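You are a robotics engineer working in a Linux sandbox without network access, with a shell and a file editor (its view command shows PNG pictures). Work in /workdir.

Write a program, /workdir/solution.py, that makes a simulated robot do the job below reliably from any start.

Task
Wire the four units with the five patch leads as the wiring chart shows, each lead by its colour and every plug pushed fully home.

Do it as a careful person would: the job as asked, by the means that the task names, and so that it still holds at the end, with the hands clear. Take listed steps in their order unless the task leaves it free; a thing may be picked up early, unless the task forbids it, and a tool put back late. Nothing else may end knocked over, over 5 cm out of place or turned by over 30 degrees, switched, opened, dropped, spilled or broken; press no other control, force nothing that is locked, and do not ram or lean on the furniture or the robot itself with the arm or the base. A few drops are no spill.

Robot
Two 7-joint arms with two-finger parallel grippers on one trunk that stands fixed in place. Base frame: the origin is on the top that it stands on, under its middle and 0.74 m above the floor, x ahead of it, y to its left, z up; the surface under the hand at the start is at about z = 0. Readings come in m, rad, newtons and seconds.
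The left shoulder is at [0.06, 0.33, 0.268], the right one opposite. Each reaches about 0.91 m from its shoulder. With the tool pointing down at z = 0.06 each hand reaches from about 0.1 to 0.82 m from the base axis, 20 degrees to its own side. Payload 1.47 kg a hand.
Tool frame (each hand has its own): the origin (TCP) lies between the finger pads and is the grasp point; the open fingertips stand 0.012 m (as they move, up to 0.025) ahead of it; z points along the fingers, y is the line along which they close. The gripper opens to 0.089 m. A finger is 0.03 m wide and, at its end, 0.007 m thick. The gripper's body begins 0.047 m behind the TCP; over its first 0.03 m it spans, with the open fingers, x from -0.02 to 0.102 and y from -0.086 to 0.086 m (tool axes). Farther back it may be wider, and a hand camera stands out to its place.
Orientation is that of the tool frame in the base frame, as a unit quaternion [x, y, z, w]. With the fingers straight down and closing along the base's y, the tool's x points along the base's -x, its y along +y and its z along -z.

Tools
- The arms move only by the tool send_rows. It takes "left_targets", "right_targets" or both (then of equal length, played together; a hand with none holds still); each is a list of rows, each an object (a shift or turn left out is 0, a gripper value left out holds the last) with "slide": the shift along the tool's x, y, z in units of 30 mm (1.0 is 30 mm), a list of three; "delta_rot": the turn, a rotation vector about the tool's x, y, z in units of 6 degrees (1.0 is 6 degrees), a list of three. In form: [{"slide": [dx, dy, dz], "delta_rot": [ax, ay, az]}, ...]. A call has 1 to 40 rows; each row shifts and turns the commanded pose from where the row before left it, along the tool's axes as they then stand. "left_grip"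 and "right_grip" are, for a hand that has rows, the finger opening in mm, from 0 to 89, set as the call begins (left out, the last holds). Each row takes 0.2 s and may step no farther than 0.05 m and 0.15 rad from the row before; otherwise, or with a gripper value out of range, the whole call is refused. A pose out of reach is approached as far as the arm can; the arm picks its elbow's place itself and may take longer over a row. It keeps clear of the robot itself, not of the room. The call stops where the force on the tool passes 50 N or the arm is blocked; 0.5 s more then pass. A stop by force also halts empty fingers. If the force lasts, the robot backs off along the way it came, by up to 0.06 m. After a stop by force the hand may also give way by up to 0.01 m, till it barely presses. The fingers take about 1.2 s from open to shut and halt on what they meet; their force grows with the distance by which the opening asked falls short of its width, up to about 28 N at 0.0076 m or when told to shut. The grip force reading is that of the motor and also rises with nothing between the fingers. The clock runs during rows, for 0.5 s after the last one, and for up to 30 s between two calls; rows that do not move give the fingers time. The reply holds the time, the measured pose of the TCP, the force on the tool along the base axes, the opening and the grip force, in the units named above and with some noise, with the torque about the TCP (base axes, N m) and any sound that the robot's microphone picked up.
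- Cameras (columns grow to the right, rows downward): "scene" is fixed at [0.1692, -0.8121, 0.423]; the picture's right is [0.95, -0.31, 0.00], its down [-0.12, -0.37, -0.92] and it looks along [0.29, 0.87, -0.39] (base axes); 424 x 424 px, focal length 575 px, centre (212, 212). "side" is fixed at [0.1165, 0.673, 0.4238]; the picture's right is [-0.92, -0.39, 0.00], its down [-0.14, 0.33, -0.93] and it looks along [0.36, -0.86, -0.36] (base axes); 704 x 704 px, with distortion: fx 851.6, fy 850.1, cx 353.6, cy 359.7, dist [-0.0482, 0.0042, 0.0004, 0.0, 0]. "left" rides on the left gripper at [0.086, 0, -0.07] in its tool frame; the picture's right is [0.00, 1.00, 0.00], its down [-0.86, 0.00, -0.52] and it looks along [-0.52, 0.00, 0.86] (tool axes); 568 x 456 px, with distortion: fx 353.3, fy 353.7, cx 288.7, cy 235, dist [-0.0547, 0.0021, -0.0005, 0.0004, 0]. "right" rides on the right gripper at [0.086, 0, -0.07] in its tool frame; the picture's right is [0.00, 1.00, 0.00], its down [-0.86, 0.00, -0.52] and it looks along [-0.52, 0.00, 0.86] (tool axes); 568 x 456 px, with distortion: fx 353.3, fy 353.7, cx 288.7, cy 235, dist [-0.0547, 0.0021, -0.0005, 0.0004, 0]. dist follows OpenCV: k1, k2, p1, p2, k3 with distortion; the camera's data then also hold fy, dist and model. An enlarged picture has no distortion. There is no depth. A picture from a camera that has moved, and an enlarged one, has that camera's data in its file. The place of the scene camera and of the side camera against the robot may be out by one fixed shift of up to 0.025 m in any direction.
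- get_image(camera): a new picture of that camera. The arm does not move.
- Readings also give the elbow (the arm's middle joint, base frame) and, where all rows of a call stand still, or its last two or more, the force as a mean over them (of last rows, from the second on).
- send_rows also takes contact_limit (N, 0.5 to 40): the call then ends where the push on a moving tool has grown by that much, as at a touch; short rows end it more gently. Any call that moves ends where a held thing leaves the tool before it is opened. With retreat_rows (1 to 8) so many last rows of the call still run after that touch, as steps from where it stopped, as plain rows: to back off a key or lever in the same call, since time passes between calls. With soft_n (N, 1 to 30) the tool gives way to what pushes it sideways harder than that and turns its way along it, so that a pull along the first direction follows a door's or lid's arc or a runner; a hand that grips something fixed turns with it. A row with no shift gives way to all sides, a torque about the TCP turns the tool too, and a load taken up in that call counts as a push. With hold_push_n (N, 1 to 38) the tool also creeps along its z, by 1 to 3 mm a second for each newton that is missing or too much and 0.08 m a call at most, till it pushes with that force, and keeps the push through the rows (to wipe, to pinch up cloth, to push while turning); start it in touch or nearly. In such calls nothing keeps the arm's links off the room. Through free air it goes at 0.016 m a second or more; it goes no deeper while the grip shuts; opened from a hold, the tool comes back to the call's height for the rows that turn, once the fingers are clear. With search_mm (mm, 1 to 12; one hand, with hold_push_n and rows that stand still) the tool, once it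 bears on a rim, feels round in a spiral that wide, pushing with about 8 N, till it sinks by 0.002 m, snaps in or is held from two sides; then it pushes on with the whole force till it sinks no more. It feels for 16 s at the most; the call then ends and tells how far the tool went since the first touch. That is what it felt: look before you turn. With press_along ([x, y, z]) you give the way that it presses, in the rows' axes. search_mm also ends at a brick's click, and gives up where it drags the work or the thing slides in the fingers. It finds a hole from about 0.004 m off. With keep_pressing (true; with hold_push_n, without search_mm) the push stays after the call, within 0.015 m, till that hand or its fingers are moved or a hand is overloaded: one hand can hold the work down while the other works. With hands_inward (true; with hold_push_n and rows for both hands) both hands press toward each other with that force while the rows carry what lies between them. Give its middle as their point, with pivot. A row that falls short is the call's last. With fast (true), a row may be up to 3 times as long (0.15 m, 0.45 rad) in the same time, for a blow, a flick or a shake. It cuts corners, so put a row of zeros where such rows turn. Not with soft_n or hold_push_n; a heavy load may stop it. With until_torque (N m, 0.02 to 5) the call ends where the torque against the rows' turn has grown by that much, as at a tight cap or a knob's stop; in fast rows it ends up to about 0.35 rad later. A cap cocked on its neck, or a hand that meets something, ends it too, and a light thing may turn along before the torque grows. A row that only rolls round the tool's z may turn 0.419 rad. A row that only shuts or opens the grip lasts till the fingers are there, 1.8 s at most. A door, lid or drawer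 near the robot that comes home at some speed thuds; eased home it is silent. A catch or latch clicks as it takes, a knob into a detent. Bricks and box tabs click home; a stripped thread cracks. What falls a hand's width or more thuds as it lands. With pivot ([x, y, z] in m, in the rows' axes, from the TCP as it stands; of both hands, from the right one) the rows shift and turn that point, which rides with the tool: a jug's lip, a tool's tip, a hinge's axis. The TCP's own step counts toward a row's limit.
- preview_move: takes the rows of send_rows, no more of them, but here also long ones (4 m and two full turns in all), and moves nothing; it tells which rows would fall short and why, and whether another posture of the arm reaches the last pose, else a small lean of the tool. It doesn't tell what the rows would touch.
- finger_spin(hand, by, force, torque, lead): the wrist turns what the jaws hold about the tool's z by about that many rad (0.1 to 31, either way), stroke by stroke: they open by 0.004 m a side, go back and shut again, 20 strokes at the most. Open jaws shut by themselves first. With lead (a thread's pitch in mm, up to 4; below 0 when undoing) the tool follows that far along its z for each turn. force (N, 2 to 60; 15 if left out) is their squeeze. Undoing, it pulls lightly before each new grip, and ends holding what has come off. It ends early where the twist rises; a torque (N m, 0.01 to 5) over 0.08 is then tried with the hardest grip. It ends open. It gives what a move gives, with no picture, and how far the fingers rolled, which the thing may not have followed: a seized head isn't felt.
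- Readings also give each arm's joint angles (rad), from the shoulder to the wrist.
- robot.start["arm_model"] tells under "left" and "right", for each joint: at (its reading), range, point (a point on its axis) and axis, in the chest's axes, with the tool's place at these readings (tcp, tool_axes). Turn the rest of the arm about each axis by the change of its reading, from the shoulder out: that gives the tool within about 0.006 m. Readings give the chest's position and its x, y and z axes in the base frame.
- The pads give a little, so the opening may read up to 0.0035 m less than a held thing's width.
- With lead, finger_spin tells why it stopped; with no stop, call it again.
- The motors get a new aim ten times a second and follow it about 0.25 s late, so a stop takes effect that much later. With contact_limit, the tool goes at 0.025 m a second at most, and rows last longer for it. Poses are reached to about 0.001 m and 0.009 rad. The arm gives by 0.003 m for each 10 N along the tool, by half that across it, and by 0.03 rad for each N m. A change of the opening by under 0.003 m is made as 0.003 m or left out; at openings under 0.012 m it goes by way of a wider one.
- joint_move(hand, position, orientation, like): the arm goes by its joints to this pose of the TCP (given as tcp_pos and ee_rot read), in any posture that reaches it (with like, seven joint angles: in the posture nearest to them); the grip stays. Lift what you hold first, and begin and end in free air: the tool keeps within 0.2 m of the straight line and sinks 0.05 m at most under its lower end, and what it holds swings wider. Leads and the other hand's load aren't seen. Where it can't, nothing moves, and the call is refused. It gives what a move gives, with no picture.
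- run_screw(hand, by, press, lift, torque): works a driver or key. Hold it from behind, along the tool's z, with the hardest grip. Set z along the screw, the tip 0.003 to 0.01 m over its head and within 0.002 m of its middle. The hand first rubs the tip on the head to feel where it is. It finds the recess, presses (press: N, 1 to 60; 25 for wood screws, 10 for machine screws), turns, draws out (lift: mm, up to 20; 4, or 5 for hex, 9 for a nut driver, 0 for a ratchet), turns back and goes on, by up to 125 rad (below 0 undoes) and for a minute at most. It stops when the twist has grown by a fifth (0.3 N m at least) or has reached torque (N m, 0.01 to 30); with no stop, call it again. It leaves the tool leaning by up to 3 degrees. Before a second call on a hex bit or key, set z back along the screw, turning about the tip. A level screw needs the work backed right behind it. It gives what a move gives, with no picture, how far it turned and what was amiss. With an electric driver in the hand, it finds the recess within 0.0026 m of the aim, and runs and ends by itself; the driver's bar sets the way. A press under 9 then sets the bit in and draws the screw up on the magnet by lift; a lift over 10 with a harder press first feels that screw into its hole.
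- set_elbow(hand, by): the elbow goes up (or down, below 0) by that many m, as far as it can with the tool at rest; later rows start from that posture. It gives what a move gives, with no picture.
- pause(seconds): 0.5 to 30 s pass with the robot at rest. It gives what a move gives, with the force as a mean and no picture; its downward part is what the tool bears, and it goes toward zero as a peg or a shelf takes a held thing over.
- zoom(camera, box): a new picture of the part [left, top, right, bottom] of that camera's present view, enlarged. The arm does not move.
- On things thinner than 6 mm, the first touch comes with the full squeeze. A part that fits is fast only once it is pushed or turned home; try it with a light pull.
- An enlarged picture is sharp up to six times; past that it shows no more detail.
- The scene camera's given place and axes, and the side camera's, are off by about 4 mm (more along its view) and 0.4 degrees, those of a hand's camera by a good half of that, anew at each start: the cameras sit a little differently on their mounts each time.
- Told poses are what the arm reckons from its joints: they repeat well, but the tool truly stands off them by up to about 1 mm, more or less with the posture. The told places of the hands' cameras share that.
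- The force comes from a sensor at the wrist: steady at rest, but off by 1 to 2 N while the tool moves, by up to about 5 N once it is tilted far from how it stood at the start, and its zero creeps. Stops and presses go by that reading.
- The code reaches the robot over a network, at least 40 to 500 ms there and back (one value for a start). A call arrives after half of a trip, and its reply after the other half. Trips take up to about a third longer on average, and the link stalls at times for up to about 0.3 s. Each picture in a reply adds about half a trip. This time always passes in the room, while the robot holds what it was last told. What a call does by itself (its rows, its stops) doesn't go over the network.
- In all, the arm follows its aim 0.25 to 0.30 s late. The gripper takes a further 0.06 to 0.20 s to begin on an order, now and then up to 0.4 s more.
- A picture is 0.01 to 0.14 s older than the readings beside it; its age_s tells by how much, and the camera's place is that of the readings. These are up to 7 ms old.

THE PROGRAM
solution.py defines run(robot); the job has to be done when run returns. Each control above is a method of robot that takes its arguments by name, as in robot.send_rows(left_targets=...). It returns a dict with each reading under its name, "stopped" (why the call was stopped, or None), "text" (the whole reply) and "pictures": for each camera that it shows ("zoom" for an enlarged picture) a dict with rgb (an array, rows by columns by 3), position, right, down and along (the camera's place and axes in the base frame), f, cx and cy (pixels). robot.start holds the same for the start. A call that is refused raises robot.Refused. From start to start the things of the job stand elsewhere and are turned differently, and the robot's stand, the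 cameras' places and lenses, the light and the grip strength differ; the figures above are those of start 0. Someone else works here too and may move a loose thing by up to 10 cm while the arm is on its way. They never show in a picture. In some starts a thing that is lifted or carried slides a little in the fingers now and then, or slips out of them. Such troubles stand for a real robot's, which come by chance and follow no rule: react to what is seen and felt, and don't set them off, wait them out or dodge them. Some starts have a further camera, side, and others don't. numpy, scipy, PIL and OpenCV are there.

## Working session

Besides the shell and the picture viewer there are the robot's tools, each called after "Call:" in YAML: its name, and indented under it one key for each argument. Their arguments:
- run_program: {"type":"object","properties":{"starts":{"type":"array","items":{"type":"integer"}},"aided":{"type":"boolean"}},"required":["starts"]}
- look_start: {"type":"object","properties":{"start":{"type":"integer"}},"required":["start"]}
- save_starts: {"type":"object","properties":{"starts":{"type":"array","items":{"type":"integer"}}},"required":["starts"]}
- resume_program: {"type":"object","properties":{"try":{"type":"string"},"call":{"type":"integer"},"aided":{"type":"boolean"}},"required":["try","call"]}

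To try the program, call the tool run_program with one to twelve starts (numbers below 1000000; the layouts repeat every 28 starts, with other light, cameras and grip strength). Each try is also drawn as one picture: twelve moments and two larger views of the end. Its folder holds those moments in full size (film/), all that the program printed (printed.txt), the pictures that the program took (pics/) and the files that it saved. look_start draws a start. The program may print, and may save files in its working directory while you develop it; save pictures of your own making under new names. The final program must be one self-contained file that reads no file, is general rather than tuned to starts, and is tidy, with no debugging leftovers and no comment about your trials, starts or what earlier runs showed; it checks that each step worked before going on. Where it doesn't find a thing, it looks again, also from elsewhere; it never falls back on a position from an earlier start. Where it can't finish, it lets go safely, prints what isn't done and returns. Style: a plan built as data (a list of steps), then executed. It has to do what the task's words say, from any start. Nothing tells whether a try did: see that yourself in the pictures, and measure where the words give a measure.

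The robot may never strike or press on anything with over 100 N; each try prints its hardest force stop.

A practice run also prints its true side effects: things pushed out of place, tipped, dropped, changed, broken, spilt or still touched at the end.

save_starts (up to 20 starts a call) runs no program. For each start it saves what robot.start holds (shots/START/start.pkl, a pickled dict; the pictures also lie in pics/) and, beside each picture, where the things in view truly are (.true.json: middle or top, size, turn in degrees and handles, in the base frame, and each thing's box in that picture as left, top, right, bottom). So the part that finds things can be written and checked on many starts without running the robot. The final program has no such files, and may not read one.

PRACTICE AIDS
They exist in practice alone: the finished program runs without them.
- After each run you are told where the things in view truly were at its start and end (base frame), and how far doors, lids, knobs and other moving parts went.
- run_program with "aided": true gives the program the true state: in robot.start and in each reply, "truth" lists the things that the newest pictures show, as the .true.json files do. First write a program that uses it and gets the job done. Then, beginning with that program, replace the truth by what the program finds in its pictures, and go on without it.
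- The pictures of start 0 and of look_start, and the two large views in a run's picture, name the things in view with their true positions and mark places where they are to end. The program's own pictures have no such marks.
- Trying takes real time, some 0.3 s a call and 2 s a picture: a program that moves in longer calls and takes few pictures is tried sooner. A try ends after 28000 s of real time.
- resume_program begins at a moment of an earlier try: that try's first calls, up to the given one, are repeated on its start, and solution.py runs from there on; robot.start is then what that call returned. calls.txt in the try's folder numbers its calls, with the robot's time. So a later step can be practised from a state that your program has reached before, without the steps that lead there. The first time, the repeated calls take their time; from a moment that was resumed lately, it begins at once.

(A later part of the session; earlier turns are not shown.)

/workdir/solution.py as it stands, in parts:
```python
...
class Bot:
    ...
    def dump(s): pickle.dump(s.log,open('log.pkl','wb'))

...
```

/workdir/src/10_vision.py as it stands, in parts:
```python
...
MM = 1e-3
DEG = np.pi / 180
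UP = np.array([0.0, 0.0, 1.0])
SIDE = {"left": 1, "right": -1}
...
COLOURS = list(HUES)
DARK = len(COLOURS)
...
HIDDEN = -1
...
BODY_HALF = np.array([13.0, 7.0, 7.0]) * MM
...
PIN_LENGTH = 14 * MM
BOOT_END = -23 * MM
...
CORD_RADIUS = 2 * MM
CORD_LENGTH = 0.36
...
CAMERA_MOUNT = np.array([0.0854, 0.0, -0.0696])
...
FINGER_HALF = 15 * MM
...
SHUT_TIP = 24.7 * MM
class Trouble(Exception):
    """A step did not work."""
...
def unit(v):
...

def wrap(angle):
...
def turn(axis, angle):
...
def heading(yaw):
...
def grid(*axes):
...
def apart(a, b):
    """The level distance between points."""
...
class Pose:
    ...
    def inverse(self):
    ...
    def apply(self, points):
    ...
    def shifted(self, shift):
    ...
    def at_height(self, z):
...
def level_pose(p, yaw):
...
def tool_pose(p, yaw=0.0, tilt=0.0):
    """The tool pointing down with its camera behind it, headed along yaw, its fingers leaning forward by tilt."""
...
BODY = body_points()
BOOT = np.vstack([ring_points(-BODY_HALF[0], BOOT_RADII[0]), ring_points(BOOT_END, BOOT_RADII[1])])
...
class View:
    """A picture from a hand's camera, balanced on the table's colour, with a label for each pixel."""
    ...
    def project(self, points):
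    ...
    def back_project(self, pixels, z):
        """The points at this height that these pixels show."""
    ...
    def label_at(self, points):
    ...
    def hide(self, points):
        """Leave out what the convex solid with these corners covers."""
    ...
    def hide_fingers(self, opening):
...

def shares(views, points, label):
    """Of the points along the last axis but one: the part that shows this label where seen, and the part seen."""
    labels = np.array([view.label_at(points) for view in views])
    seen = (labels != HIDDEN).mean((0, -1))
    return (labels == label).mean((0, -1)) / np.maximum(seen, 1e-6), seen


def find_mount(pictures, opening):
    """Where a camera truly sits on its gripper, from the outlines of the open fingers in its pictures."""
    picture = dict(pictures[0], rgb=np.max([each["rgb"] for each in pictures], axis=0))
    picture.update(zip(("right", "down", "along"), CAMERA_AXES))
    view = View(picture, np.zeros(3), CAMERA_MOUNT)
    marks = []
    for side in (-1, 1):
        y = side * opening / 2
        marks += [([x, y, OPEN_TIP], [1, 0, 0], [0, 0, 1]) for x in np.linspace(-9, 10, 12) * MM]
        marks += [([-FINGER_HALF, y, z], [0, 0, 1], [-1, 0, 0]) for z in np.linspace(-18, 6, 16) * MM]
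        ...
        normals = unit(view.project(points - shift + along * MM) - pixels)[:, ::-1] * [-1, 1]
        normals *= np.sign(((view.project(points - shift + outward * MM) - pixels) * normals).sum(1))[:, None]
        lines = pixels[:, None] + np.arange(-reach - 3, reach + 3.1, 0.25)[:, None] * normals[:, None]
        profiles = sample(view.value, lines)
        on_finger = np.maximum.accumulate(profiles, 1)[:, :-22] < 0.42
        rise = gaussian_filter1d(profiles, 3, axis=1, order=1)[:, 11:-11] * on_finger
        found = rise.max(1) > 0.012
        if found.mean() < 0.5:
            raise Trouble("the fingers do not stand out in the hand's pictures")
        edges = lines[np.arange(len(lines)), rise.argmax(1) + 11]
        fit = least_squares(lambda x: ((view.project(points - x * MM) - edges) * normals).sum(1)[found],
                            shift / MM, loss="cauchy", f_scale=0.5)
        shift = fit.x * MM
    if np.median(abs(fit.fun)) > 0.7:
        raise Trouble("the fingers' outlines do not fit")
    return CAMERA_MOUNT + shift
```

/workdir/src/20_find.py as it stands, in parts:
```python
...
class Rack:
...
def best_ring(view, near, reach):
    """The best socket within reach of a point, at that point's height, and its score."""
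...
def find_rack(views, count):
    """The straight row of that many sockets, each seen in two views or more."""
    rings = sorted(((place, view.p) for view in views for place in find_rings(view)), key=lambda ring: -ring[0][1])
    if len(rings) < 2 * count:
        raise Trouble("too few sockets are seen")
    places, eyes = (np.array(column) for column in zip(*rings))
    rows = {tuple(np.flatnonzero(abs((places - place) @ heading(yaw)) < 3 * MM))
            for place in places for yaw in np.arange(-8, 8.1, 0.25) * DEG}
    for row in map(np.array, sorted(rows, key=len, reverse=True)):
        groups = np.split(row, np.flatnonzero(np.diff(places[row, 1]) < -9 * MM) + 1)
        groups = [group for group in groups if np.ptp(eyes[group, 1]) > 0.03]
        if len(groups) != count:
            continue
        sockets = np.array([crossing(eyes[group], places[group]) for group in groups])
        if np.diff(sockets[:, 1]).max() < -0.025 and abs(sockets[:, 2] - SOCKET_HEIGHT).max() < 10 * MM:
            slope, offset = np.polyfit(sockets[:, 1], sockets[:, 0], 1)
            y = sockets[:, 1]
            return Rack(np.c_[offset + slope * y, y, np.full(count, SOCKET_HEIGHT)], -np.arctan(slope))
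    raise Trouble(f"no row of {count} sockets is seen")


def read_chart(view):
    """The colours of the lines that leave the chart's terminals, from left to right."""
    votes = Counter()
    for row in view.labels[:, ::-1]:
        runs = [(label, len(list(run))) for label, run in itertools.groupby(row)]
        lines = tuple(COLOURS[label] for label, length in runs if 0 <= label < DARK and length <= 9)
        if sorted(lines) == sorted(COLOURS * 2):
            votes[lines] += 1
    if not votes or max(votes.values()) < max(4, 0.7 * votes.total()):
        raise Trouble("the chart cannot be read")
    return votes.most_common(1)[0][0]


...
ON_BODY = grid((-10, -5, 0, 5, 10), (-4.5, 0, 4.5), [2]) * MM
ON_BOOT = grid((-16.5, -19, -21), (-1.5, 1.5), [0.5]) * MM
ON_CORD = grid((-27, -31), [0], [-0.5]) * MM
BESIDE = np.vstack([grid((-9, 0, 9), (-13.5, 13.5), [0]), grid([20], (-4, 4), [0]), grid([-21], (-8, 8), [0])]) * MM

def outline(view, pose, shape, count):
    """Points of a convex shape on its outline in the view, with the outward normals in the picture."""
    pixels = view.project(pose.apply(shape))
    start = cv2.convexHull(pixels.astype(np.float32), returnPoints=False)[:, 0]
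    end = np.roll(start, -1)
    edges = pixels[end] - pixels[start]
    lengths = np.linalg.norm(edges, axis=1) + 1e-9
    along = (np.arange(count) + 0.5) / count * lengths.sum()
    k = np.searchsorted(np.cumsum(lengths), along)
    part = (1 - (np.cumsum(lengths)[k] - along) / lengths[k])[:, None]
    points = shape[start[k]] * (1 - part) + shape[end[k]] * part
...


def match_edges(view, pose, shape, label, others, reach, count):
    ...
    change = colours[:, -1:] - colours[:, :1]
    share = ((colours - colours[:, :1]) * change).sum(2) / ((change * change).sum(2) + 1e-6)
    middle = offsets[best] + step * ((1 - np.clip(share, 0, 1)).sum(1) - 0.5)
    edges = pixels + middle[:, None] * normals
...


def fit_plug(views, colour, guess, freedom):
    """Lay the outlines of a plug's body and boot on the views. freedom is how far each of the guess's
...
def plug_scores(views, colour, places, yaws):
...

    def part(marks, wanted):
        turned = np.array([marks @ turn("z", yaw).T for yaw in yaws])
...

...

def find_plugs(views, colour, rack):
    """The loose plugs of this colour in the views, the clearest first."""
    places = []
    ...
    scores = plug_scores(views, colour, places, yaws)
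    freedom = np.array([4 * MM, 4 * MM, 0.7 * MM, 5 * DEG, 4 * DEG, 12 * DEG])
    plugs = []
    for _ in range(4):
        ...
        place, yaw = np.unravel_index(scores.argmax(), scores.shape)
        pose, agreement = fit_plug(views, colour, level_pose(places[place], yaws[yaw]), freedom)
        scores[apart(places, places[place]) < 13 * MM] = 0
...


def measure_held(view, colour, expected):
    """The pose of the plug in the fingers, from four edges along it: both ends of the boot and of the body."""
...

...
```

View /workdir/tmp/a.png

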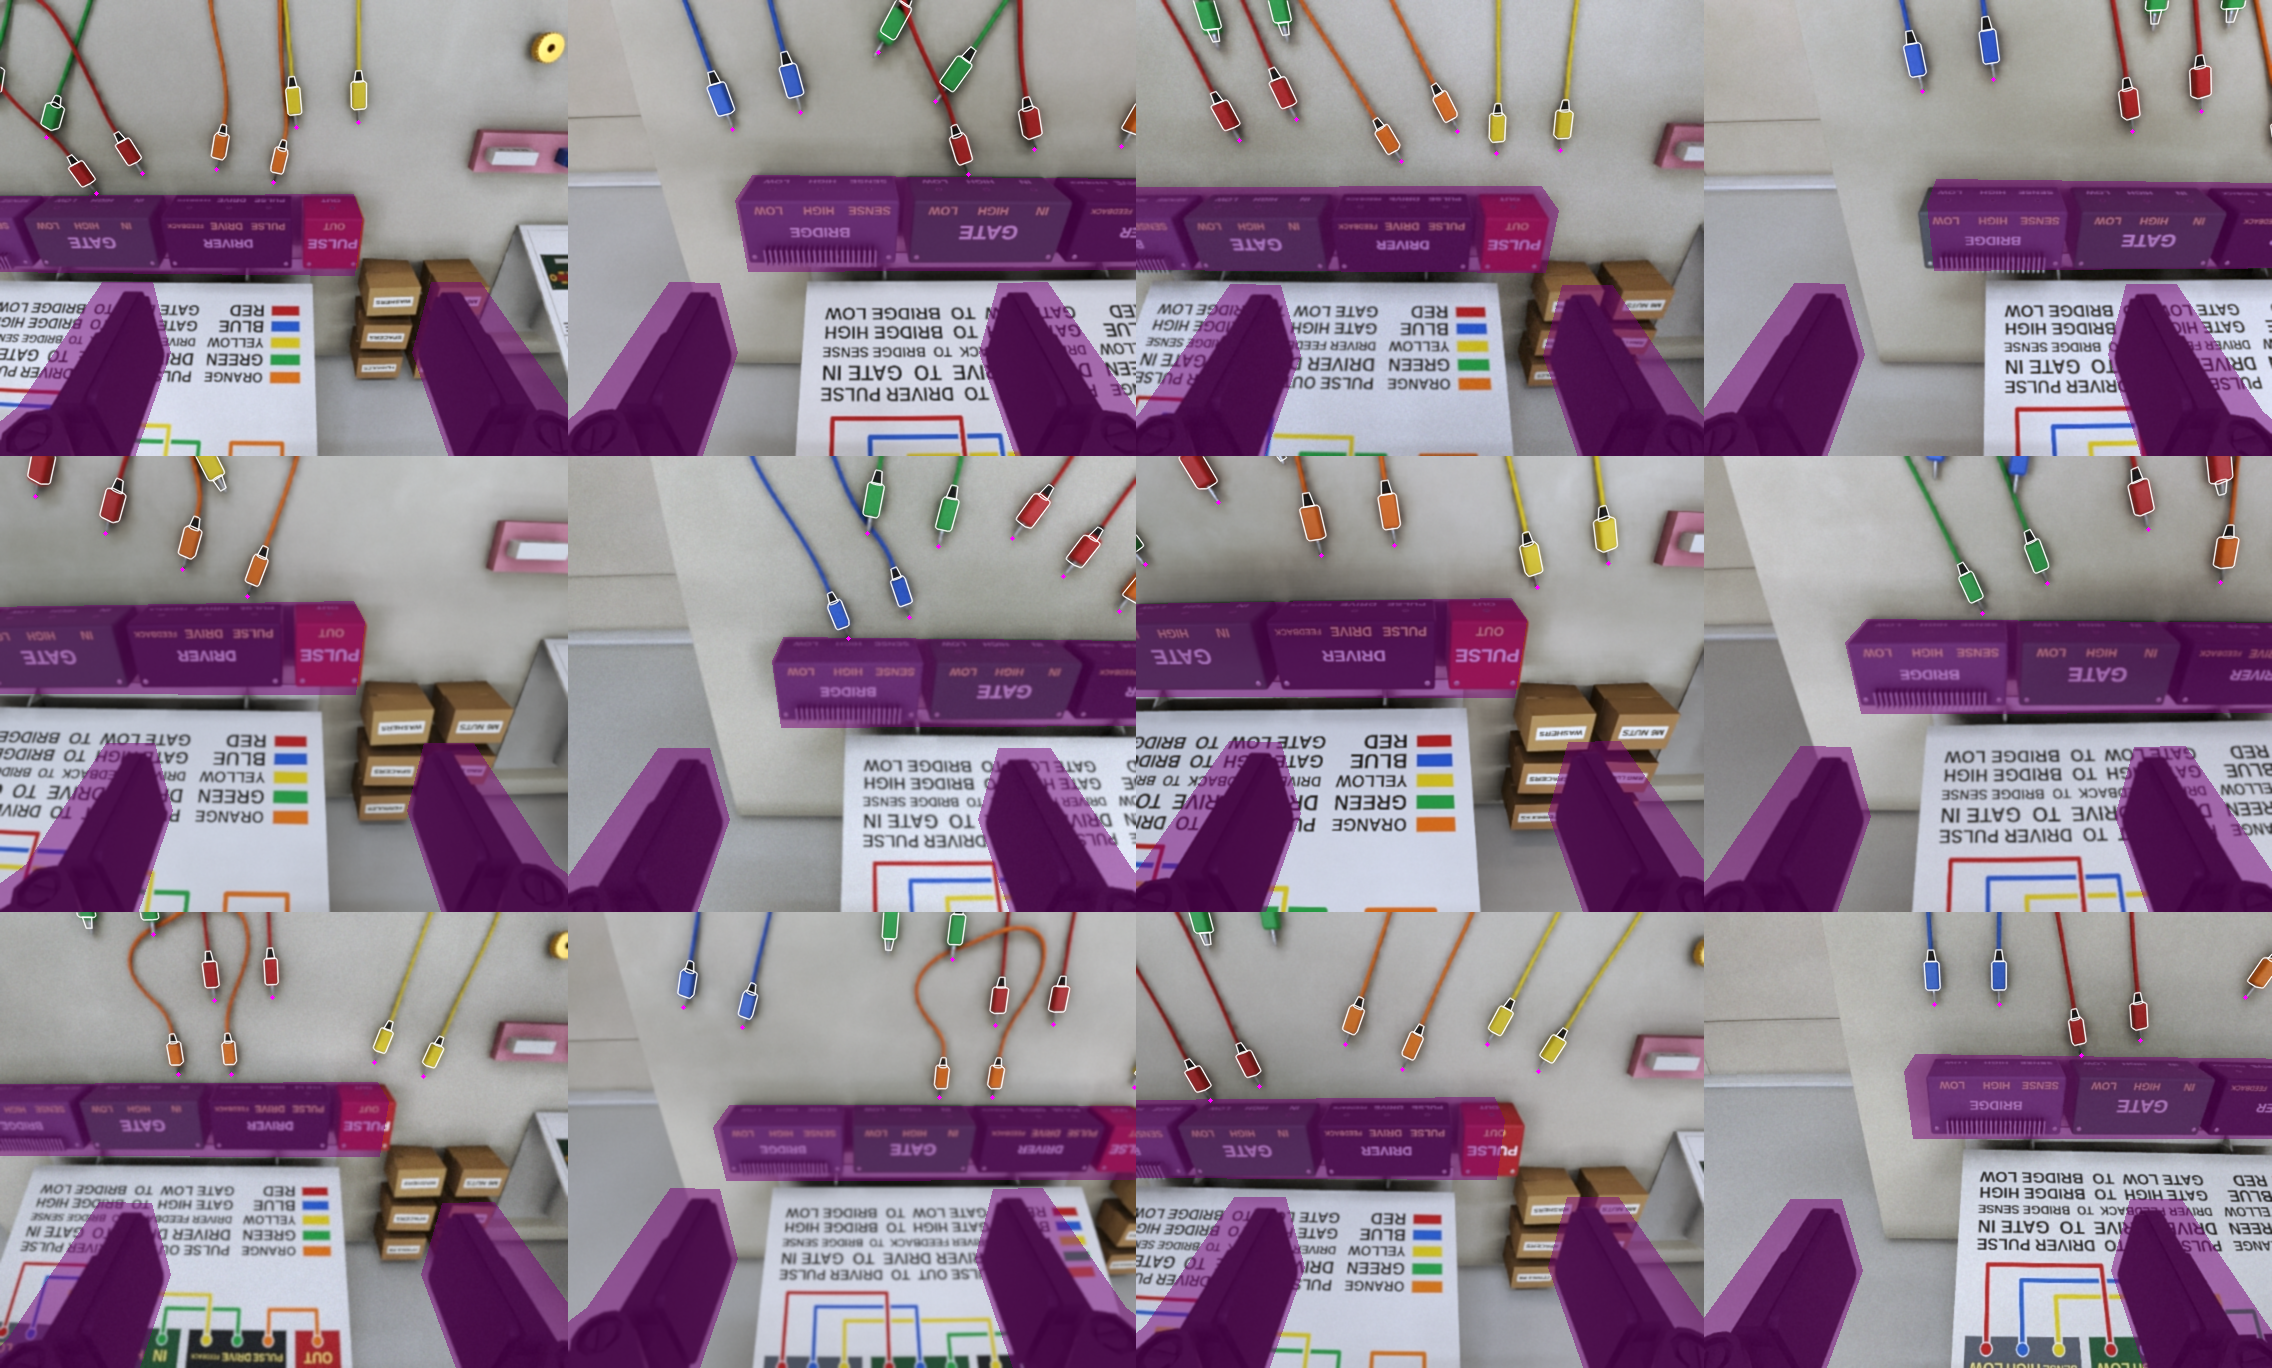

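```bash
cd /workdir && python3 - <<'E'
s=open('src/10_vision.py').read()
a=s.index('def shares('); b=s.index('def find_mount')
s=s[:a]+'''def share(views, points, labels, unseen=0.0):
    """The part of these points (along the last axis but one) that shows any of the labels, where they are seen."""
    found = np.array([view.label_at(points) for view in views])
    seen = (found != HIDDEN).sum((0, -1))
    return (np.isin(found, labels).sum((0, -1)) + unseen) / (seen + 1) if unseen else \\
        np.isin(found, labels).sum((0, -1)) / np.maximum(seen, 1)


'''+s[b:]
a=s.index('def share('); b=s.index('def find_mount')
s=s[:a]+'''def share(views, points, labels, unseen=0.0):
    """The part of these points (along the last axis but one) that shows any of the labels, where they are seen."""
    found = np.array([view.label_at(points) for view in views])
    seen = (found != HIDDEN).sum((0, -1))
    return np.where(seen > points.shape[-2] / 2, np.isin(found, labels).sum((0, -1)) / np.maximum(seen, 1), unseen)


'''+s[b:]
open('src/10_vision.py','w').write(s)
s=open('src/20_find.py').read()
a=s.index('    def part(marks, wanted):'); b=s.index('def find_plugs')
s=s[:a]+'''    def part(marks, wanted, unseen):
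        turned = np.array([marks @ turn("z", yaw).T for yaw in yaws])
        return share(views, places[:, None, None] + turned, wanted, unseen)

    return (0.5 * part(ON_BODY, label, 0) + 0.35 * part(ON_BOOT, DARK, 0.5) + 0.15 * part(ON_CORD, label, 0.5)
            - 0.5 * part(BESIDE, label, 0.2))


'''+s[b:]
s=s.replace('''    share = ((colours - colours[:, :1]) * change).sum(2) / ((change * change).sum(2) + 1e-6)
    middle = offsets[best] + step * ((1 - np.clip(share, 0, 1)).sum(1) - 0.5)''','''    beyond = ((colours - colours[:, :1]) * change).sum(2) / ((change * change).sum(2) + 1e-6)
    middle = offsets[best] + step * ((1 - np.clip(beyond, 0, 1)).sum(1) - 0.5)''')
s=s.replace('''    freedom = np.array([4 * MM, 4 * MM, 0.7 * MM, 5 * DEG, 4 * DEG, 12 * DEG])
''','').replace("yaws[yaw]), freedom)","yaws[yaw]), LYING)")
s=s.replace('''

def outline(''','''LYING = np.array([4 * MM, 4 * MM, 0.7 * MM, 5 * DEG, 4 * DEG, 12 * DEG])
SEATED = np.array([4 * MM, 1 * MM, 0.3 * MM, 5 * DEG, 0.5 * DEG, 0.5 * DEG])


def outline(''',1).replace("* MM\nLYING","* MM\nLYING")
s=s.replace('''def measure_held(''','''def trace_cord(views, colour, plug, length=0.15, step=5 * MM):
    """Level poses along a plug's cord, from the boot on, each headed toward the plug."""
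    label = COLOURS.index(colour)
    others = [other for other in range(DARK) if other != label]
    options = grid(np.arange(-32, 33, 4) * DEG, np.arange(2, 19, 4) * MM)
    path = [level_pose(plug.apply([BOOT_END, 0, 0]), plug.yaw)]
    while len(path) * step < length:
        here = path[-1]
        starts = np.c_[np.tile(here.p[:2], (len(options), 1)), options[:, 1]]
        points = starts[:, None] - heading(here.yaw + options[:, :1]) * np.arange(3, 20, 2)[:, None] * MM
        wide = np.concatenate([points + aside * here.R[:, 1] for aside in (-1.2 * MM, 0, 1.2 * MM)], axis=1)
        own = share(views, wide, label)
        scores = own + 0.5 * share(views, wide, others) - 0.15 * abs(options[:, 0]) - 6 * options[:, 1]
        best = scores.argmax()
        if scores[best] < 0.3:
            break
        yaw = here.yaw + options[best, 0]
        path.append(level_pose(starts[best] - step * heading(yaw), yaw))
    return path[1:]


def measure_held(''')
open('src/20_find.py','w').write(s)
E
cat > src/30_arms.py <<'E'

# ---------------------------------------------------------------- the arms

SHOULDER = {hand: np.array([0.06, 0.33 * side, 0.268]) for hand, side in SIDE.items()}
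PARK = {hand: tool_pose([0.27, 0.38 * side, 0.25]) for hand, side in SIDE.items()}
POSTURE = [-1.8, 1.45, 2.3, 2.6, -0.85, 1.8, -2.15]
REACH = 0.665
SAFE_HEIGHT = 0.11


def strain(hand, place, yaw=0.0):
    """How hard it is for this hand to stand over that place with that yaw; over 1, it cannot."""
    way = place - SHOULDER[hand]
    inward = -SIDE[hand] * (wrap(yaw) - np.arctan2(way[1], way[0]))
    return np.inf if inward > 32 * DEG else np.hypot(way[0], way[1]) / REACH


def between(hand, start, goal, stride):
    """Evenly spaced tool poses from start to goal, turning the way round that this hand's wrist allows."""
    first, last = (np.r_[pose.p, wrap(pose.yaw - SIDE[hand] * 70 * DEG) + SIDE[hand] * 70 * DEG, pose.tilt]
                   for pose in (start, goal))
    count = np.ceil(max(np.linalg.norm((last - first)[:3]) / stride, np.linalg.norm((last - first)[3:]) / 0.11, 1))
    return [tool_pose(each[:3], *each[3:]) for each in np.linspace(first, last, int(count) + 1)[1:]]


class Arms:
    """The two arms with their cameras. One works at a time; the other waits at its side."""

    def __init__(self, robot):
        self.robot = robot
        self.reply = robot.start
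        self.hand = None
        self.mounts = {}
        self.whites = {}

    def call(self, control, **arguments):
        try:
            return getattr(self.robot, control)(**arguments)
        except self.robot.Refused as refusal:
            raise Trouble(f"{control} was refused: {refusal}") from refusal

    def reading(self, name):
        return np.array(self.reply[f"{self.hand}_{name}"], float)

    @property
    def pose(self):
        return Pose(self.reading("tcp_pos"), Rotation.from_quat(self.reading("ee_rot")).as_matrix())

    @property
    def force(self):
        return self.reading("ft_force")

    @property
    def width(self):
        return float(self.reading("width"))

    def follow(self, poses, rest=0, grip=None, **options):
        """Send the rows that lead through these poses, then rest. Returns why they stopped, if they did."""
        steps = [before.inverse() @ after for before, after in zip([self.pose] + poses, poses)]
        rows = [{"slide": (step.p / (30 * MM)).tolist(),
                 "delta_rot": (Rotation.from_matrix(step.R).as_rotvec() / (6 * DEG)).tolist()} for step in steps]
        rows += [{}] * rest
        if grip is not None:
            options[f"{self.hand}_grip"] = grip / MM
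        for first in range(0, len(rows), 40):
            self.reply = self.call("send_rows", **{f"{self.hand}_targets": rows[first:first + 40]}, **options)
            if self.reply["stopped"]:
                break
        return self.reply["stopped"]

    def move(self, *way, stride=0.04, **options):
        poses = [self.pose]
        for goal in way:
            poses += between(self.hand, poses[-1], goal, stride)
        return self.follow(poses[1:], **options)

    def slide(self, shift, stride=2 * MM, **options):
        count = max(1, int(np.ceil(np.linalg.norm(shift) / stride)))
        return self.follow([self.pose.shifted(shift * (k + 1) / count) for k in range(count)], **options)

    def grip(self, opening):
        self.follow([], rest=1, grip=opening)
        return self.width

    def fly(self, goal, grip=None):
        """Go to this pose through the free air above the work."""
        ends = [pose.at_height(SAFE_HEIGHT) for pose in (self.pose, goal) if pose.p[2] < SAFE_HEIGHT - MM]
        stopped = self.move(*ends, goal, rest=2, grip=grip)
        if not stopped and self.miss(goal) > 3 * MM:
            stopped = self.move(goal, rest=2)
        if stopped or self.miss(goal) > 6 * MM:
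            raise Trouble(f"the {self.hand} hand did not get to {goal.p.round(2)}: {stopped or 'it fell short'}")

    def miss(self, goal):
        error = self.pose.inverse() @ goal
        return np.linalg.norm(error.p) + 0.1 * Rotation.from_matrix(error.R).magnitude()

    def park(self):
        """Take the working hand to its side, in the posture from which it reaches the whole row."""
        if self.hand is None:
            return
        goal = PARK[self.hand]
        self.move(self.pose.at_height(max(self.pose.p[2], SAFE_HEIGHT)), goal)
        if self.miss(goal) > 0.01 or abs(self.reading("joint angles") - POSTURE).max() > 0.8:
            self.reply = self.call("joint_move", hand=self.hand, position=goal.p.tolist(),
                                   orientation=Rotation.from_matrix(goal.R).as_quat().tolist(), like=POSTURE)
        self.hand = None

    def use(self, hand):
        if hand != self.hand:
            self.park()
            self.hand = hand

    def picture(self):
        return self.call("get_image", camera=self.hand)["pictures"][self.hand]

    def calibrate(self, hand):
        """Find where this hand's camera sits, from pictures of the open fingers before different backgrounds."""
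        self.use(hand)
        self.park()
        self.use(hand)
        if self.width < 0.085:
            self.follow([], rest=8, grip=0.089)
        pictures = []
        for shift in ([0, 0, 0], [-0.04, -0.12, 0], [0.05, -0.2, -0.05], [0, -0.06, -0.08]):
            self.fly(PARK[hand].shifted(np.array(shift) * [1, SIDE[hand], 1]))
            pictures.append(self.picture())
            if len(pictures) > 1 and (mount := find_mount(pictures, self.width)) is not None:
                self.mounts[hand] = mount
                return
        raise Trouble(f"the {hand} camera does not show the fingers clearly")

    def look(self):
        view = View(self.picture(), self.pose.p, self.mounts[self.hand])
        self.whites[self.hand] = view.white
        view.hide_fingers(self.width)
        return view

    def look_between_fingers(self):
        picture = self.call("zoom", camera=self.hand, box=[189, 230, 389, 430])["pictures"]["zoom"]
        return View(picture, self.pose.p, self.mounts[self.hand], self.whites[self.hand])

E
cat > src/40_job.py <<'E'

# ---------------------------------------------------------------- grasps

OPENING = 22 * MM
CORD_OPENING = 16 * MM
CARRY_HEIGHT = 0.09
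STAND_OFF = 9 * MM
TOOL_ON_PLUG = turn("y", np.pi)

# The fingers from above: half their length, how far they reach beyond the opening, and from what height up.
FOOTPRINT = np.array([[15.5, 7.5, 0], [10, 14.5, 10], [14, 27, 46]]) * MM
PLUG_MARKS = np.vstack([grid(np.linspace(-13, 13, 7), (-7, 0, 7), [7]), grid((-16, -20, -23), (-3.5, 3.5), [4]),
                        grid((17, 22, 27), (-1.7, 1.7), [2])]) * MM
PLUG_TOP = grid(np.linspace(-11, 11, 12), (-4, 0, 4), [7]) * MM
UNDER_PADS = grid(np.linspace(-16, 16, 9), (-18, -15, -12, 12, 15, 18), [0]) * MM


class Blocked(Trouble):
    """The fingers cannot get a clean hold on the plug where it lies."""


@dataclass
class Grasp:
    setback: float
    opening: float
    height: float

    def tool(self, plug):
        return tool_pose(plug.p - self.setback * heading(plug.yaw) + self.height * UP, plug.yaw)


def clearance(place, yaw, opening, obstacles):
    """The level room between the fingers, come down over this place, and these points on top of things."""
    local = abs(level_pose(place * [1, 1, 0], yaw).inverse().apply(obstacles))
    gaps = [np.maximum(local[:, 0] - length, local[:, 1] - opening / 2 - reach)[local[:, 2] > height + 2 * MM]
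            for length, reach, height in FOOTPRINT]
    return np.concatenate(gaps).min(initial=np.inf)


def other_labels(colour):
    return [label for label, name in enumerate(COLOURS) if name != colour]


def covered(views, plug, labels):
    """Whether a cord with one of these labels lies across the plug's body."""
    return max(share([view], plug.apply(PLUG_TOP), labels) for view in views) > 0.07


def cord_path(start, end):
    """About where a lead's cord lies between two plugs: a curve of the cord's length that leaves both straight."""
    t = np.linspace(0, 1, 40)[:, None]
    a, b = (plug.apply([BOOT_END, 0, 0]) for plug in (start, end))
    for pull in np.arange(0.02, 0.26, 0.01):
        path = ((1 - t) ** 3 * a + 3 * t * (1 - t) ** 2 * (a - pull * start.R[:, 0])
                + 3 * t ** 2 * (1 - t) * (b - pull * end.R[:, 0]) + t ** 3 * b)
        if np.linalg.norm(np.diff(path, axis=0), axis=1).sum() > CORD_LENGTH:
            break
    return np.vstack([start.p, path, end.p])


def burial(path, plugs):
    """About how many of these plugs a cord along this path would lie on."""
    return sum(np.exp(-(apart(path, plug.p).min() / 0.025) ** 2) for plug in plugs)


# ---------------------------------------------------------------- the job

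class Job:
    """What is known of the bench, and the steps that work on it."""

    def __init__(self, robot):
        self.arms = Arms(robot)
        self.rack = None
        self.wiring = ()
        self.seated = set()
        self.loose = {colour: [] for colour in COLOURS}
        self.views = []

    def sockets(self, colour):
        return [socket for socket, wanted in enumerate(self.wiring) if wanted == colour]

    def empty(self, colour):
        return [socket for socket in self.sockets(colour) if socket not in self.seated]

    def obstacles(self, but=None):
        plugs = [plug for plugs in self.loose.values() for plug in plugs if plug is not but]
        plugs += [self.rack.seat(socket) for socket in self.seated]
        solid = self.rack.solid(160)
        return np.vstack([solid[solid[:, 2] > 0]] + [plug.apply(PLUG_MARKS) for plug in plugs])

    def best_hand(self, *poses):
        """The hand that stands over all these poses most easily, or None; the working hand is favoured."""
        strains = {hand: max(strain(hand, pose.p, pose.yaw) for pose in poses) for hand in SIDE}
        able = [hand for hand in SIDE if strains[hand] <= 1]
        return min(able, key=lambda hand: strains[hand] - 0.12 * (hand == self.arms.hand), default=None)

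    def nearest_hand(self, place):
        return self.best_hand(level_pose(place, 0)) or ("left" if place[1] > 0 else "right")

    # ------------------------------------------------------------ looking

    def find_units(self):
        views = []
        for x, shift in ((0.35, 0.0), (0.30, 0.05), (0.38, -0.05)):
            for hand, ys in (("left", (0.19, 0.07)), ("right", (-0.30, -0.19, -0.07))):
                self.arms.use(hand)
                for y in ys:
                    self.arms.fly(tool_pose([x, y + shift, 0.13], tilt=22 * DEG))
                    views.append(self.arms.look())
            self.rack = find_rack(views, 2 * len(COLOURS)) or find_rack(views[-5:], 2 * len(COLOURS))
            if self.rack:
                print('rack', self.rack.sockets[:, :2].T * 1000, self.rack.yaw / DEG)  #DBG
                return
        raise Trouble("the row of sockets is not found")

    def read_chart(self):
        middle = self.rack.sockets.mean(0)
        for hand, back, aside, tilt in (("right", 0.08, 0, 50), ("right", 0.13, -0.03, 55), ("left", 0.11, 0.05, 55)):
            self.arms.use(hand)
            self.arms.fly(tool_pose([middle[0] - back, middle[1] + aside, 0.25], tilt=tilt * DEG), grip=0.089)
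            self.wiring = chart_colours(self.arms.look())
            if self.wiring:
                return
        raise Trouble("the chart cannot be read")

    def look(self):
        """A view without the units and the seated plugs."""
        view = self.arms.look()
        view.hide(self.rack.solid())
        for socket in self.seated:
            for shape in (BODY, BOOT):
                view.hide(self.rack.seat(socket).apply(shape * 1.2))
        return view

    def look_down(self, place, height, grip):
        """Look down on a place from as near to it as the arm and the chart allow."""
        tcp = np.array([min(place[0] + 0.03, self.rack.sockets[:, 0].min() + 0.02), place[1], height])
        way = (tcp - SHOULDER[self.arms.hand]) * [1, 1, 0]
        tcp -= unit(way) * max(0, np.linalg.norm(way) - 0.62)
        self.arms.fly(tool_pose(tcp, tilt=-15 * DEG), grip=grip)
        return self.look()

    def note_plugs(self, views):
        """Update the loose plugs from these views; those that lie outside them are kept."""
        self.views = views
        for colour, known in self.loose.items():
            if not self.empty(colour):
                known.clear()
                continue
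            found = find_plugs(views, colour, self.rack)
            unseen = [plug for plug in known if share(views, plug.apply(ON_BODY), COLOURS.index(colour), 1) > 0.6
                      and all(apart(plug.p, other.p) > 0.02 for other in found)]
            self.loose[colour] = (found + unseen)[:len(self.empty(colour))]
        print('loose', {c: [(round(p.p[0] * 1000), round(p.p[1] * 1000), round(p.p[2] * 1000, 1), round(p.yaw / DEG)) for p in ps] for c, ps in self.loose.items() if ps})  #DBG

    def survey(self, colours=COLOURS):
        """Look over the whole bench, and again from elsewhere while plugs of these colours are missing."""
        middle = self.rack.sockets.mean(0)
        for back, height, asides in ((0.10, 0.22, (-0.22, 0.02, 0.26)), (0.22, 0.22, (0.26, 0.02, -0.22)),
                                     (0.05, 0.14, (-0.32, -0.16, 0, 0.16, 0.32))):
            views = []
            for aside in asides:
                place = middle + [-back, aside, 0]
                self.arms.use(self.nearest_hand(place))
                views.append(self.look_down(place, height, 0.089))
            self.note_plugs(views)
            if all(len(self.loose[colour]) == len(self.empty(colour)) for colour in colours):
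                return

    def inspect(self, place):
        """Look closely at a place, from its left and from its right."""
        asides = (0.06, -0.06) if self.arms.pose.p[1] > place[1] else (-0.06, 0.06)
        self.note_plugs([self.look_down(place + [0, aside, 0], 0.125, OPENING) for aside in asides])

    # ------------------------------------------------------------ choosing

    def lead_order(self):
        """The order of the leads that leaves the fewest loose plugs under cords."""
        loops = {colour: cord_path(*map(self.rack.seat, self.sockets(colour))) for colour in COLOURS}
        cost = {(first, later): burial(loops[first], self.loose[later])
                + sum(covered(self.views, plug, COLOURS.index(later)) for plug in self.loose[first])
                for first, later in itertools.permutations(COLOURS, 2)}
        return min(itertools.permutations(COLOURS),
                   key=lambda order: sum(cost[pair] for pair in itertools.combinations(order, 2)))

    def grasp_for(self, colour, plug):
        """A grasp with room for the fingers, or None."""
        if covered(self.views, plug, other_labels(colour)):
            return None
        obstacles = self.obstacles(but=plug)
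        for setback, opening in itertools.product((6 * MM, 10 * MM, 14 * MM), (OPENING, 18 * MM)):
            place = level_pose(plug.p - setback * heading(plug.yaw), plug.yaw).at_height(CORD_RADIUS)
            if clearance(place.p, plug.yaw, opening, obstacles) > 1.5 * MM:
                cords = share(self.views, place.apply(UNDER_PADS), range(DARK)) > 0.04
                return Grasp(setback, opening, SHUT_TIP - (2.2 * MM if cords else 5.2 * MM))
        return None

    def choose(self, colour):
        """The plug to move next and its socket: one that can be taken, and that leaves the other end free."""
        plugs, sockets = self.loose[colour], self.empty(colour)

        def cost(pair):
            plug, socket = pair
            seat = self.rack.seat(socket)
            total = 5 * (self.grasp_for(colour, plug) is None or self.best_hand(plug) is None)
            total += 1 * (self.best_hand(plug, seat) is None)
            for other in (each for each in plugs if each is not plug):
                total += 2 * ((plug.p[1] > other.p[1]) != (socket == min(sockets)))
                total += 8 * max(0, apart(seat.p, other.p) - 0.2)
                total += 1.5 * burial(cord_path(seat, other)[:20], [other])
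            return total

        return min(itertools.product(plugs, sockets), key=cost)

    # ------------------------------------------------------------ handling

    def take(self, colour, plug, grasp):
        """Close the fingers on a plug's body. Returns the plug's pose in the tool frame."""
        arms = self.arms
        arms.fly(grasp.tool(plug).at_height(CARRY_HEIGHT), grip=grasp.opening)
        view = self.look()
        again, agreement = fit_plug([view], colour, plug, LYING * [1, 1, 0.1, 0.1, 0.1, 0.5])
        print('take', colour, (plug.p * 1000).round(1), round(plug.yaw / DEG, 1), 'pitch', round(plug.R[2, 0] / DEG, 1), 'again', ((plug.inverse() @ again).p * 1000).round(1), round((again.yaw - plug.yaw) / DEG, 1), round(agreement, 2), grasp)  #DBG
        if agreement < 0.35 or apart(again.p, plug.p) > 4 * MM:
            raise Trouble(f"the {colour} plug is no longer where it was seen")
        if again.p[2] < BODY_HALF[2] + 2 * MM and abs(again.R[2, 0]) < 6 * DEG:
            again = level_pose(view.back_project(view.project(again.p), BODY_HALF[2])[0], again.yaw)
        goal = grasp.tool(again)
        if arms.move(goal.at_height(CARRY_HEIGHT - 0.015), goal, stride=5 * MM, rest=1, contact_limit=6):
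            raise Blocked(f"the fingers meet something over the {colour} plug")
        width = arms.grip(0)
        if abs(width - 2 * BODY_HALF[1]) > 1.2 * MM:
            arms.grip(grasp.opening)
            raise (Blocked if width > 2 * MM else Trouble)(f"the fingers shut to {width / MM:.0f} mm on the {colour} plug")
        self.loose[colour].remove(plug)
        held = arms.pose.inverse() @ again
        return Pose(held.p * [1, 0, 1], TOOL_ON_PLUG @ turn("y", -np.arcsin(again.R[2, 0])))

    def carry(self, *way):
        """Move what is held, gently, and stop if its cord catches."""
        before = self.arms.width
        stopped = self.arms.move(*way, stride=0.02, rest=2, contact_limit=5)
        if self.arms.width < before - 2.5 * MM:
            raise Trouble("the lead slipped out of the fingers")
        if stopped:
            raise Trouble(f"the lead caught on something: {stopped}")

    def lift(self):
        """The way up from the table: a little backward, away from the units and out from under things."""
        here = self.arms.pose
        back = here.shifted(-15 * MM * heading(here.yaw))
        return here.shifted(12 * MM * UP), back.at_height(here.p[2] + 0.025), back.at_height(CARRY_HEIGHT)

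    def lay_down(self, colour, y, ahead=0.0):
        """Lay the held plug, which lies that far ahead of the fingers, on a free spot near this y."""
        arms = self.arms
        face = self.rack.sockets[:, 0].mean()
        self.carry(arms.pose.at_height(CARRY_HEIGHT + ahead / 2), tool_pose([face - 0.1, y, CARRY_HEIGHT + ahead / 2]))
        view = self.look()
        spots = grid(face - np.arange(0.09, 0.19, 0.01), y + np.arange(-0.08, 0.081, 0.01), [BODY_HALF[2]])
        around = grid(np.linspace(-0.035, 0.035, 29), np.linspace(-0.03, 0.03, 25), [0])
        taken = share([view], spots[:, None] + around, other_labels(colour) + [DARK], unseen=1)
        usable = np.array([strain(arms.hand, spot) <= 1 for spot in spots])
        spot = spots[np.argmin(taken + 0.1 * apart(spots, [face - 0.1, y, 0]) + ~usable)]
        print('lay down at', spot, taken.min())  #DBG
        above = tool_pose(spot + [-ahead / 2, 0, 0]).at_height(arms.pose.p[2])
        self.carry(above)
        arms.move(tool_pose([spot[0] - ahead, spot[1], SHUT_TIP + 2 * MM]), stride=5 * MM, contact_limit=4)
        arms.grip(OPENING)
        self.loose[colour].append(level_pose(spot, 0))

    def pull_out(self, colour, plug, y):
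        """Draw a plug that cannot be taken where it lies out by its cord, and lay it down near this y."""
        arms = self.arms
        behind = plug.apply([-0.06, 0, 0])
        arms.use(self.nearest_hand(behind))
        self.inspect(behind)
        plug = min(self.loose[colour], key=lambda each: apart(each.p, plug.p), default=None)
        if plug is None:
            raise Trouble(f"the {colour} plug is no longer where it was seen")
        obstacles = self.obstacles()
        along = grid(np.linspace(-14, 14, 8), [0], [0]) * MM
        beside = grid(np.linspace(-17, 17, 12), (-16, -13, -10, -7, 7, 10, 13, 16), [0]) * MM
        holds = []
        path = trace_cord(self.views, colour, plug)
        for index in range(3, len(path) - 2):
            chord = path[index - 2].p - path[index + 2].p
            hold = level_pose(path[index].p, np.arctan2(chord[1], chord[0]))
            if clearance(hold.p, hold.yaw, CORD_OPENING, obstacles) > 1.5 * MM:
                doubt = (8 * share(self.views, hold.apply(beside), range(DARK), unseen=1)
                         + 3 * share(self.views, hold.apply(along), other_labels(colour))
                         + 1 - share(self.views, hold.apply(along), COLOURS.index(colour)))
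                holds.append((doubt + 0.012 * index, index, hold))
        if not holds:
            raise Trouble(f"the {colour} cord cannot be taken")
        doubt, index, hold = min(holds, key=lambda each: each[0])
        print('pull out', colour, 'path', len(path), 'index', index, round(doubt, 2), (hold.p * 1000).round(1), round(hold.yaw / DEG))  #DBG
        yaw = hold.yaw if strain(arms.hand, hold.p, hold.yaw) < np.inf else hold.yaw + np.pi
        goal = tool_pose([*hold.p[:2], SHUT_TIP - 4 * MM], yaw)
        arms.fly(goal.at_height(CARRY_HEIGHT), grip=CORD_OPENING)
        arms.move(goal.at_height(SHUT_TIP + 6 * MM), stride=5 * MM, contact_limit=5)
        arms.move(goal, stride=1.5 * MM, contact_limit=3)
        print('touch', arms.pose.p, arms.force)  #DBG
        if arms.pose.p[2] > SHUT_TIP + 2 * MM:
            raise Trouble(f"the fingers meet something over the {colour} cord")
        width = arms.grip(0)
        print('cord width', width, arms.force)  #DBG
        if not 0.8 * MM < width < 6 * MM:
            arms.grip(CORD_OPENING)
            raise Trouble(f"the fingers shut to {width / MM:.0f} mm on the {colour} cord")
        self.loose[colour].remove(plug)
        here = arms.pose
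        back = here.shifted(-0.05 * heading(hold.yaw))
        self.carry(here.shifted(16 * MM * UP), back.at_height(here.p[2] + 0.03))
        self.lay_down(colour, y, ahead=index * 5 * MM - BOOT_END)

    # ------------------------------------------------------------ plugging in

    def aim(self, colour, socket, held):
        """From one look at the held plug and its socket: the plug's pose in the tool frame, and its seat."""
        view = self.arms.look_between_fingers()
        held = view.tool.inverse() @ measure_held(view, colour, view.tool @ held)
        ring, score = best_ring(view, self.rack.sockets[socket], 5 * MM)
        seat = self.rack.seat(socket)
        print('aim', (held.p * 1000).round(1), 'pitch', round(held.R[2, 0] / DEG, 1), 'ring', ((ring - self.rack.sockets[socket]) * 1000).round(1), round(score, 2))  #DBG
        if score > 0.08:
            seat = seat.shifted(ring - self.rack.sockets[socket])
        return held, seat

    def ease(self, zero):
        """Give way till the hand neither pushes nor pulls the plug."""
        for _ in range(4):
            load = self.arms.force - zero
            if np.linalg.norm(load) < 3:
                return
            self.arms.slide(load * 0.3 * MM, rest=1)

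    def push_home(self, colour, held, seat, zero):
        """Push the held plug, whose pin is in the hole, till its body meets the unit."""
        arms = self.arms
        inward = seat.R[:, 0]
        for push in (19, 25, 31):
            left = (seat.p - (arms.pose @ held).p) @ inward
            arms.slide((max(left, 0) + push * 0.6 * MM) * inward, stride=1.5 * MM,
                       contact_limit=max(2.0, push + (arms.force - zero) @ inward))
            print('  pushed', push, 'left', round(left * 1000, 1), '->', round((seat.p - (arms.pose @ held).p) @ inward * 1000, 1), (arms.force - zero).round(1), arms.reply.get('heard'), (arms.reply['stopped'] or '')[:40])  #DBG
            self.ease(zero)
            view = arms.look_between_fingers()
            plug = measure_held(view, colour, view.tool @ held)
            held = view.tool.inverse() @ plug
            print('  gap', round((seat.p - plug.p) @ inward * 1000, 1), (held.p * 1000).round(1), 'pitch', round(held.R[2, 0] / DEG, 1), (arms.force - zero).round(1))  #DBG
            if (seat.p - plug.p) @ inward < 1.2 * MM:
                return
        raise Trouble(f"the {colour} plug does not go home")

    def insert(self, colour, socket, held):
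        """Bring the held plug's pin into the socket and push it home."""
        arms = self.arms
        held, seat = self.aim(colour, socket, held)
        home = seat @ held.inverse()
        fronts = home.apply(grid([-FINGER_HALF], [0], (SHUT_TIP, -5 * MM)))
        if abs(home.tilt) > 12 * DEG or self.rack.depth(fronts).max() > -0.5 * MM:
            raise Trouble(f"the {colour} plug has shifted too far in the fingers")
        inward = seat.R[:, 0]
        self.carry(home.shifted(-(PIN_LENGTH + 4 * MM) * inward))
        zero = arms.force
        arms.move(home.shifted(-(PIN_LENGTH - 5.5 * MM) * inward), stride=1.5 * MM, contact_limit=7)
        depth = PIN_LENGTH - (home.p - arms.pose.p) @ inward
        print('  entered', round(depth * 1000, 1), ((arms.pose.p - home.p) * 1000).round(1), (arms.force - zero).round(1), (arms.reply['stopped'] or '')[:40])  #DBG
        if depth < 2.5 * MM:
            arms.follow([], rest=3, hold_push_n=12, search_mm=5, press_along=(arms.pose.R.T @ inward).tolist())
            depth = PIN_LENGTH - (home.p - arms.pose.p) @ inward
            print('  searched', round(depth * 1000, 1), ((arms.pose.p - home.p) * 1000).round(1), (arms.force - zero).round(1), arms.reply['stopped'], arms.reply.get('heard'))  #DBG
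            self.ease(zero)
        if depth < 3 * MM:
            raise Trouble(f"the {colour} plug's pin does not find the hole")
        self.push_home(colour, held, seat, zero)

    # ------------------------------------------------------------ the steps

    def plug_in(self, step):
        """Get one more plug of this colour home. Returns False where the plug only got to a better place."""
        colour, arms = step.colour, self.arms
        if not self.empty(colour):
            return True
        if not self.loose[colour]:
            self.survey([colour])
        if not self.loose[colour]:
            raise Trouble(f"no loose {colour} plug is seen")
        plug, socket = self.choose(colour)
        arms.use(self.best_hand(plug, self.rack.seat(socket)) or self.nearest_hand(plug.p))
        self.inspect(plug.p)
        if not self.loose[colour]:
            raise Trouble(f"the {colour} plug is no longer where it was seen")
        plug, socket = self.choose(colour)
        seat = self.rack.seat(socket)
        grasp = self.grasp_for(colour, plug)
        hand = self.best_hand(plug, seat) or self.best_hand(plug)
        midway = np.clip((plug.p[1] + seat.p[1]) / 2, -0.2, 0.1)
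        if step.blocked or grasp is None or hand is None:
            step.blocked = False
            self.pull_out(colour, plug, midway)
            return False
        arms.use(hand)
        held = self.take(colour, plug, grasp)
        way = self.lift()
        if strain(hand, seat.p, seat.yaw) > 1:
            self.carry(*way)
            self.lay_down(colour, midway)
            return False
        ready = tool_pose(seat.p, seat.yaw)
        ready = ready.shifted(-ready.R @ held.p - (PIN_LENGTH + STAND_OFF) * seat.R[:, 0])
        clear = way[-1].shifted(-max(0, self.rack.depth(way[-1].p) + 0.04) * seat.R[:, 0])
        self.carry(*way, clear, ready.at_height(CARRY_HEIGHT), ready)
        try:
            self.insert(colour, socket, held)
        except Trouble:
            arms.slide(-max(0, self.rack.depth(arms.pose.p - ready.p + seat.p) + BODY_HALF[0] + 5 * MM) * seat.R[:, 0])
            if arms.width > 2 * MM:
                self.lay_down(colour, seat.p[1])
            raise
        arms.grip(OPENING)
        self.seated.add(socket)
        return True

    def let_go(self):
        """Set down whatever the working hand still holds, and lift the hand."""
        arms = self.arms
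        if arms.hand is None:
            return
        if arms.reading("finger_force") > 10 and arms.width > 0.8 * MM:
            arms.move(arms.pose.at_height(SHUT_TIP + 3 * MM), stride=5 * MM, contact_limit=4)
        if arms.width < CORD_OPENING - MM:
            arms.grip(OPENING)
        arms.move(arms.pose.at_height(max(arms.pose.p[2], SAFE_HEIGHT)))

E
cat > src/90_main.py <<'E'

# ---------------------------------------------------------------- the plan

@dataclass
class Step:
    action: str
    colour: str = ""
    tries: int = 0
    blocked: bool = False


def make_plan(job):
    return [Step("plug_in", colour) for colour in job.lead_order() for _ in range(2)]


def execute(job, plan):
    steps = deque(plan)
    while steps:
        step = steps.popleft()
        step.tries += 1
        print('==', step, job.arms.reply['time_s'])  #DBG
        try:
            if getattr(job, step.action)(step):
                continue
        except Trouble as trouble:
            print(f"{step.action} {step.colour}: {trouble}")
            step.blocked = isinstance(trouble, Blocked)
            job.let_go()
        if step.tries < 5:
            steps.appendleft(step)


def run(robot):
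    job = Job(robot)
    try:
        for hand in ("right", "left"):
            job.arms.calibrate(hand)
        print('mounts', {h: ((m - CAMERA_MOUNT) * 1000).round(1) for h, m in job.arms.mounts.items()})  #DBG
        job.find_units()
        job.read_chart()
        job.survey()
        execute(job, make_plan(job))
    except Trouble as trouble:
        print(f"Stopped: {trouble}")
    job.let_go()
    job.arms.park()
    for socket, colour in enumerate(job.wiring):
        if socket not in job.seated:
            print(f"Not done: the {colour} plug in socket {socket + 1} from the left.")
E
python3 - <<'E'
s=open('/workdir/src/10_vision.py').read()
s=s.replace('''            raise Trouble("the fingers do not stand out in the hand's pictures")''','''            return None''')
s=s.replace('''    if np.median(abs(fit.fun)) > 0.7:
        raise Trouble("the fingers' outlines do not fit")
    return CAMERA_MOUNT + shift''','''    return CAMERA_MOUNT + shift if np.median(abs(fit.fun)) < 0.7 else None''')
s=s.replace('''fingers in its pictures."""''','''fingers in its pictures; or None."""''')
open('/workdir/src/10_vision.py','w').write(s)
s=open('/workdir/src/20_find.py').read()
s=s.replace('''        raise Trouble("too few sockets are seen")''','        return None').replace('''    raise Trouble(f"no row of {count} sockets is seen")''','    return None').replace('views or more."""','views or more; or None."""')
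s=s.replace('def read_chart(view)','def chart_colours(view)').replace('''        raise Trouble("the chart cannot be read")''','        return ()').replace('''terminals, from left to right."""''','''terminals, from left to right; none if in doubt."""''')
open('/workdir/src/20_find.py','w').write(s)
E
cat > tmp/hook.py <<'E'


# ---- development hook
import pickle as _pickle, traceback as _tb, time as _time
np.set_printoptions(precision=3, suppress=True, linewidth=200)
class _Rec:
    def __init__(s, robot):
        s._r = robot; s.Refused = robot.Refused; s.start = robot.start; s.log = [('start', {}, s._slim(robot.start))]
    def _slim(s, rep):
        rep = dict(rep)
        if rep.get('pictures'): rep['pictures'] = {k: dict(v, rgb=cv2.imencode('.png', v['rgb'])[1]) for k, v in rep['pictures'].items()}
        return rep
    def __getattr__(s, name):
        def f(**a):
            try: rep = getattr(s._r, name)(**a)
            except s.Refused as e:
                s.log.append((name, a, str(e))); raise
            s.log.append((name, a, s._slim(rep)))
            return rep
        return f
_run = run
_print = print
def run(robot):
    global print
    rec = _Rec(robot); t = _time.time()
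    print = lambda *a: _print(f'[{len(rec.log) - 1}]', *a)
    try: _run(rec)
    except Exception: _print(_tb.format_exc())
    finally:
        _pickle.dump(rec.log, open('rec.pkl', 'wb')); _print('real', round(_time.time() - t), 'cpu', round(_time.process_time()), 'pictures', sum(n in ('get_image', 'zoom') for n, _, _ in rec.log))
E
cat > build.sh <<'E'
#!/bin/bash
# build.sh dev [extra.py] | final
cd /workdir
if [ "$1" = final ]; then cat src/*.py | grep -v '#DBG' > solution.py; else cat src/*.py $2 tmp/hook.py > solution.py; fi
python3 -c "import ast;ast.parse(open('solution.py').read())" && wc -l solution.py
E
chmod +x build.sh; ./build.sh dev; python3 -m pyflakes solution.py 2>&1 | head; python3 tmp/t9.py | grep -v '\[\]'
```

```text
1205 solution.py
python3.13: No module named pyflakes
10 10 0.5 ['FALSE yellow [344.88  76.83] 10 -1']
14 9 0.5 ['FALSE orange [338.07  27.33] 1 16']
20 9 0.7 ['FALSE green [ 318.77 -139.39] 3 87']
23 10 0.5 ['FALSE yellow [493.51 254.93] 1 6']
[ 0.2  -0.32 -0.2  -0.01] [1.36 0.99 1.41 1.09] [4.43 3.23 5.73 5.8 ]
```

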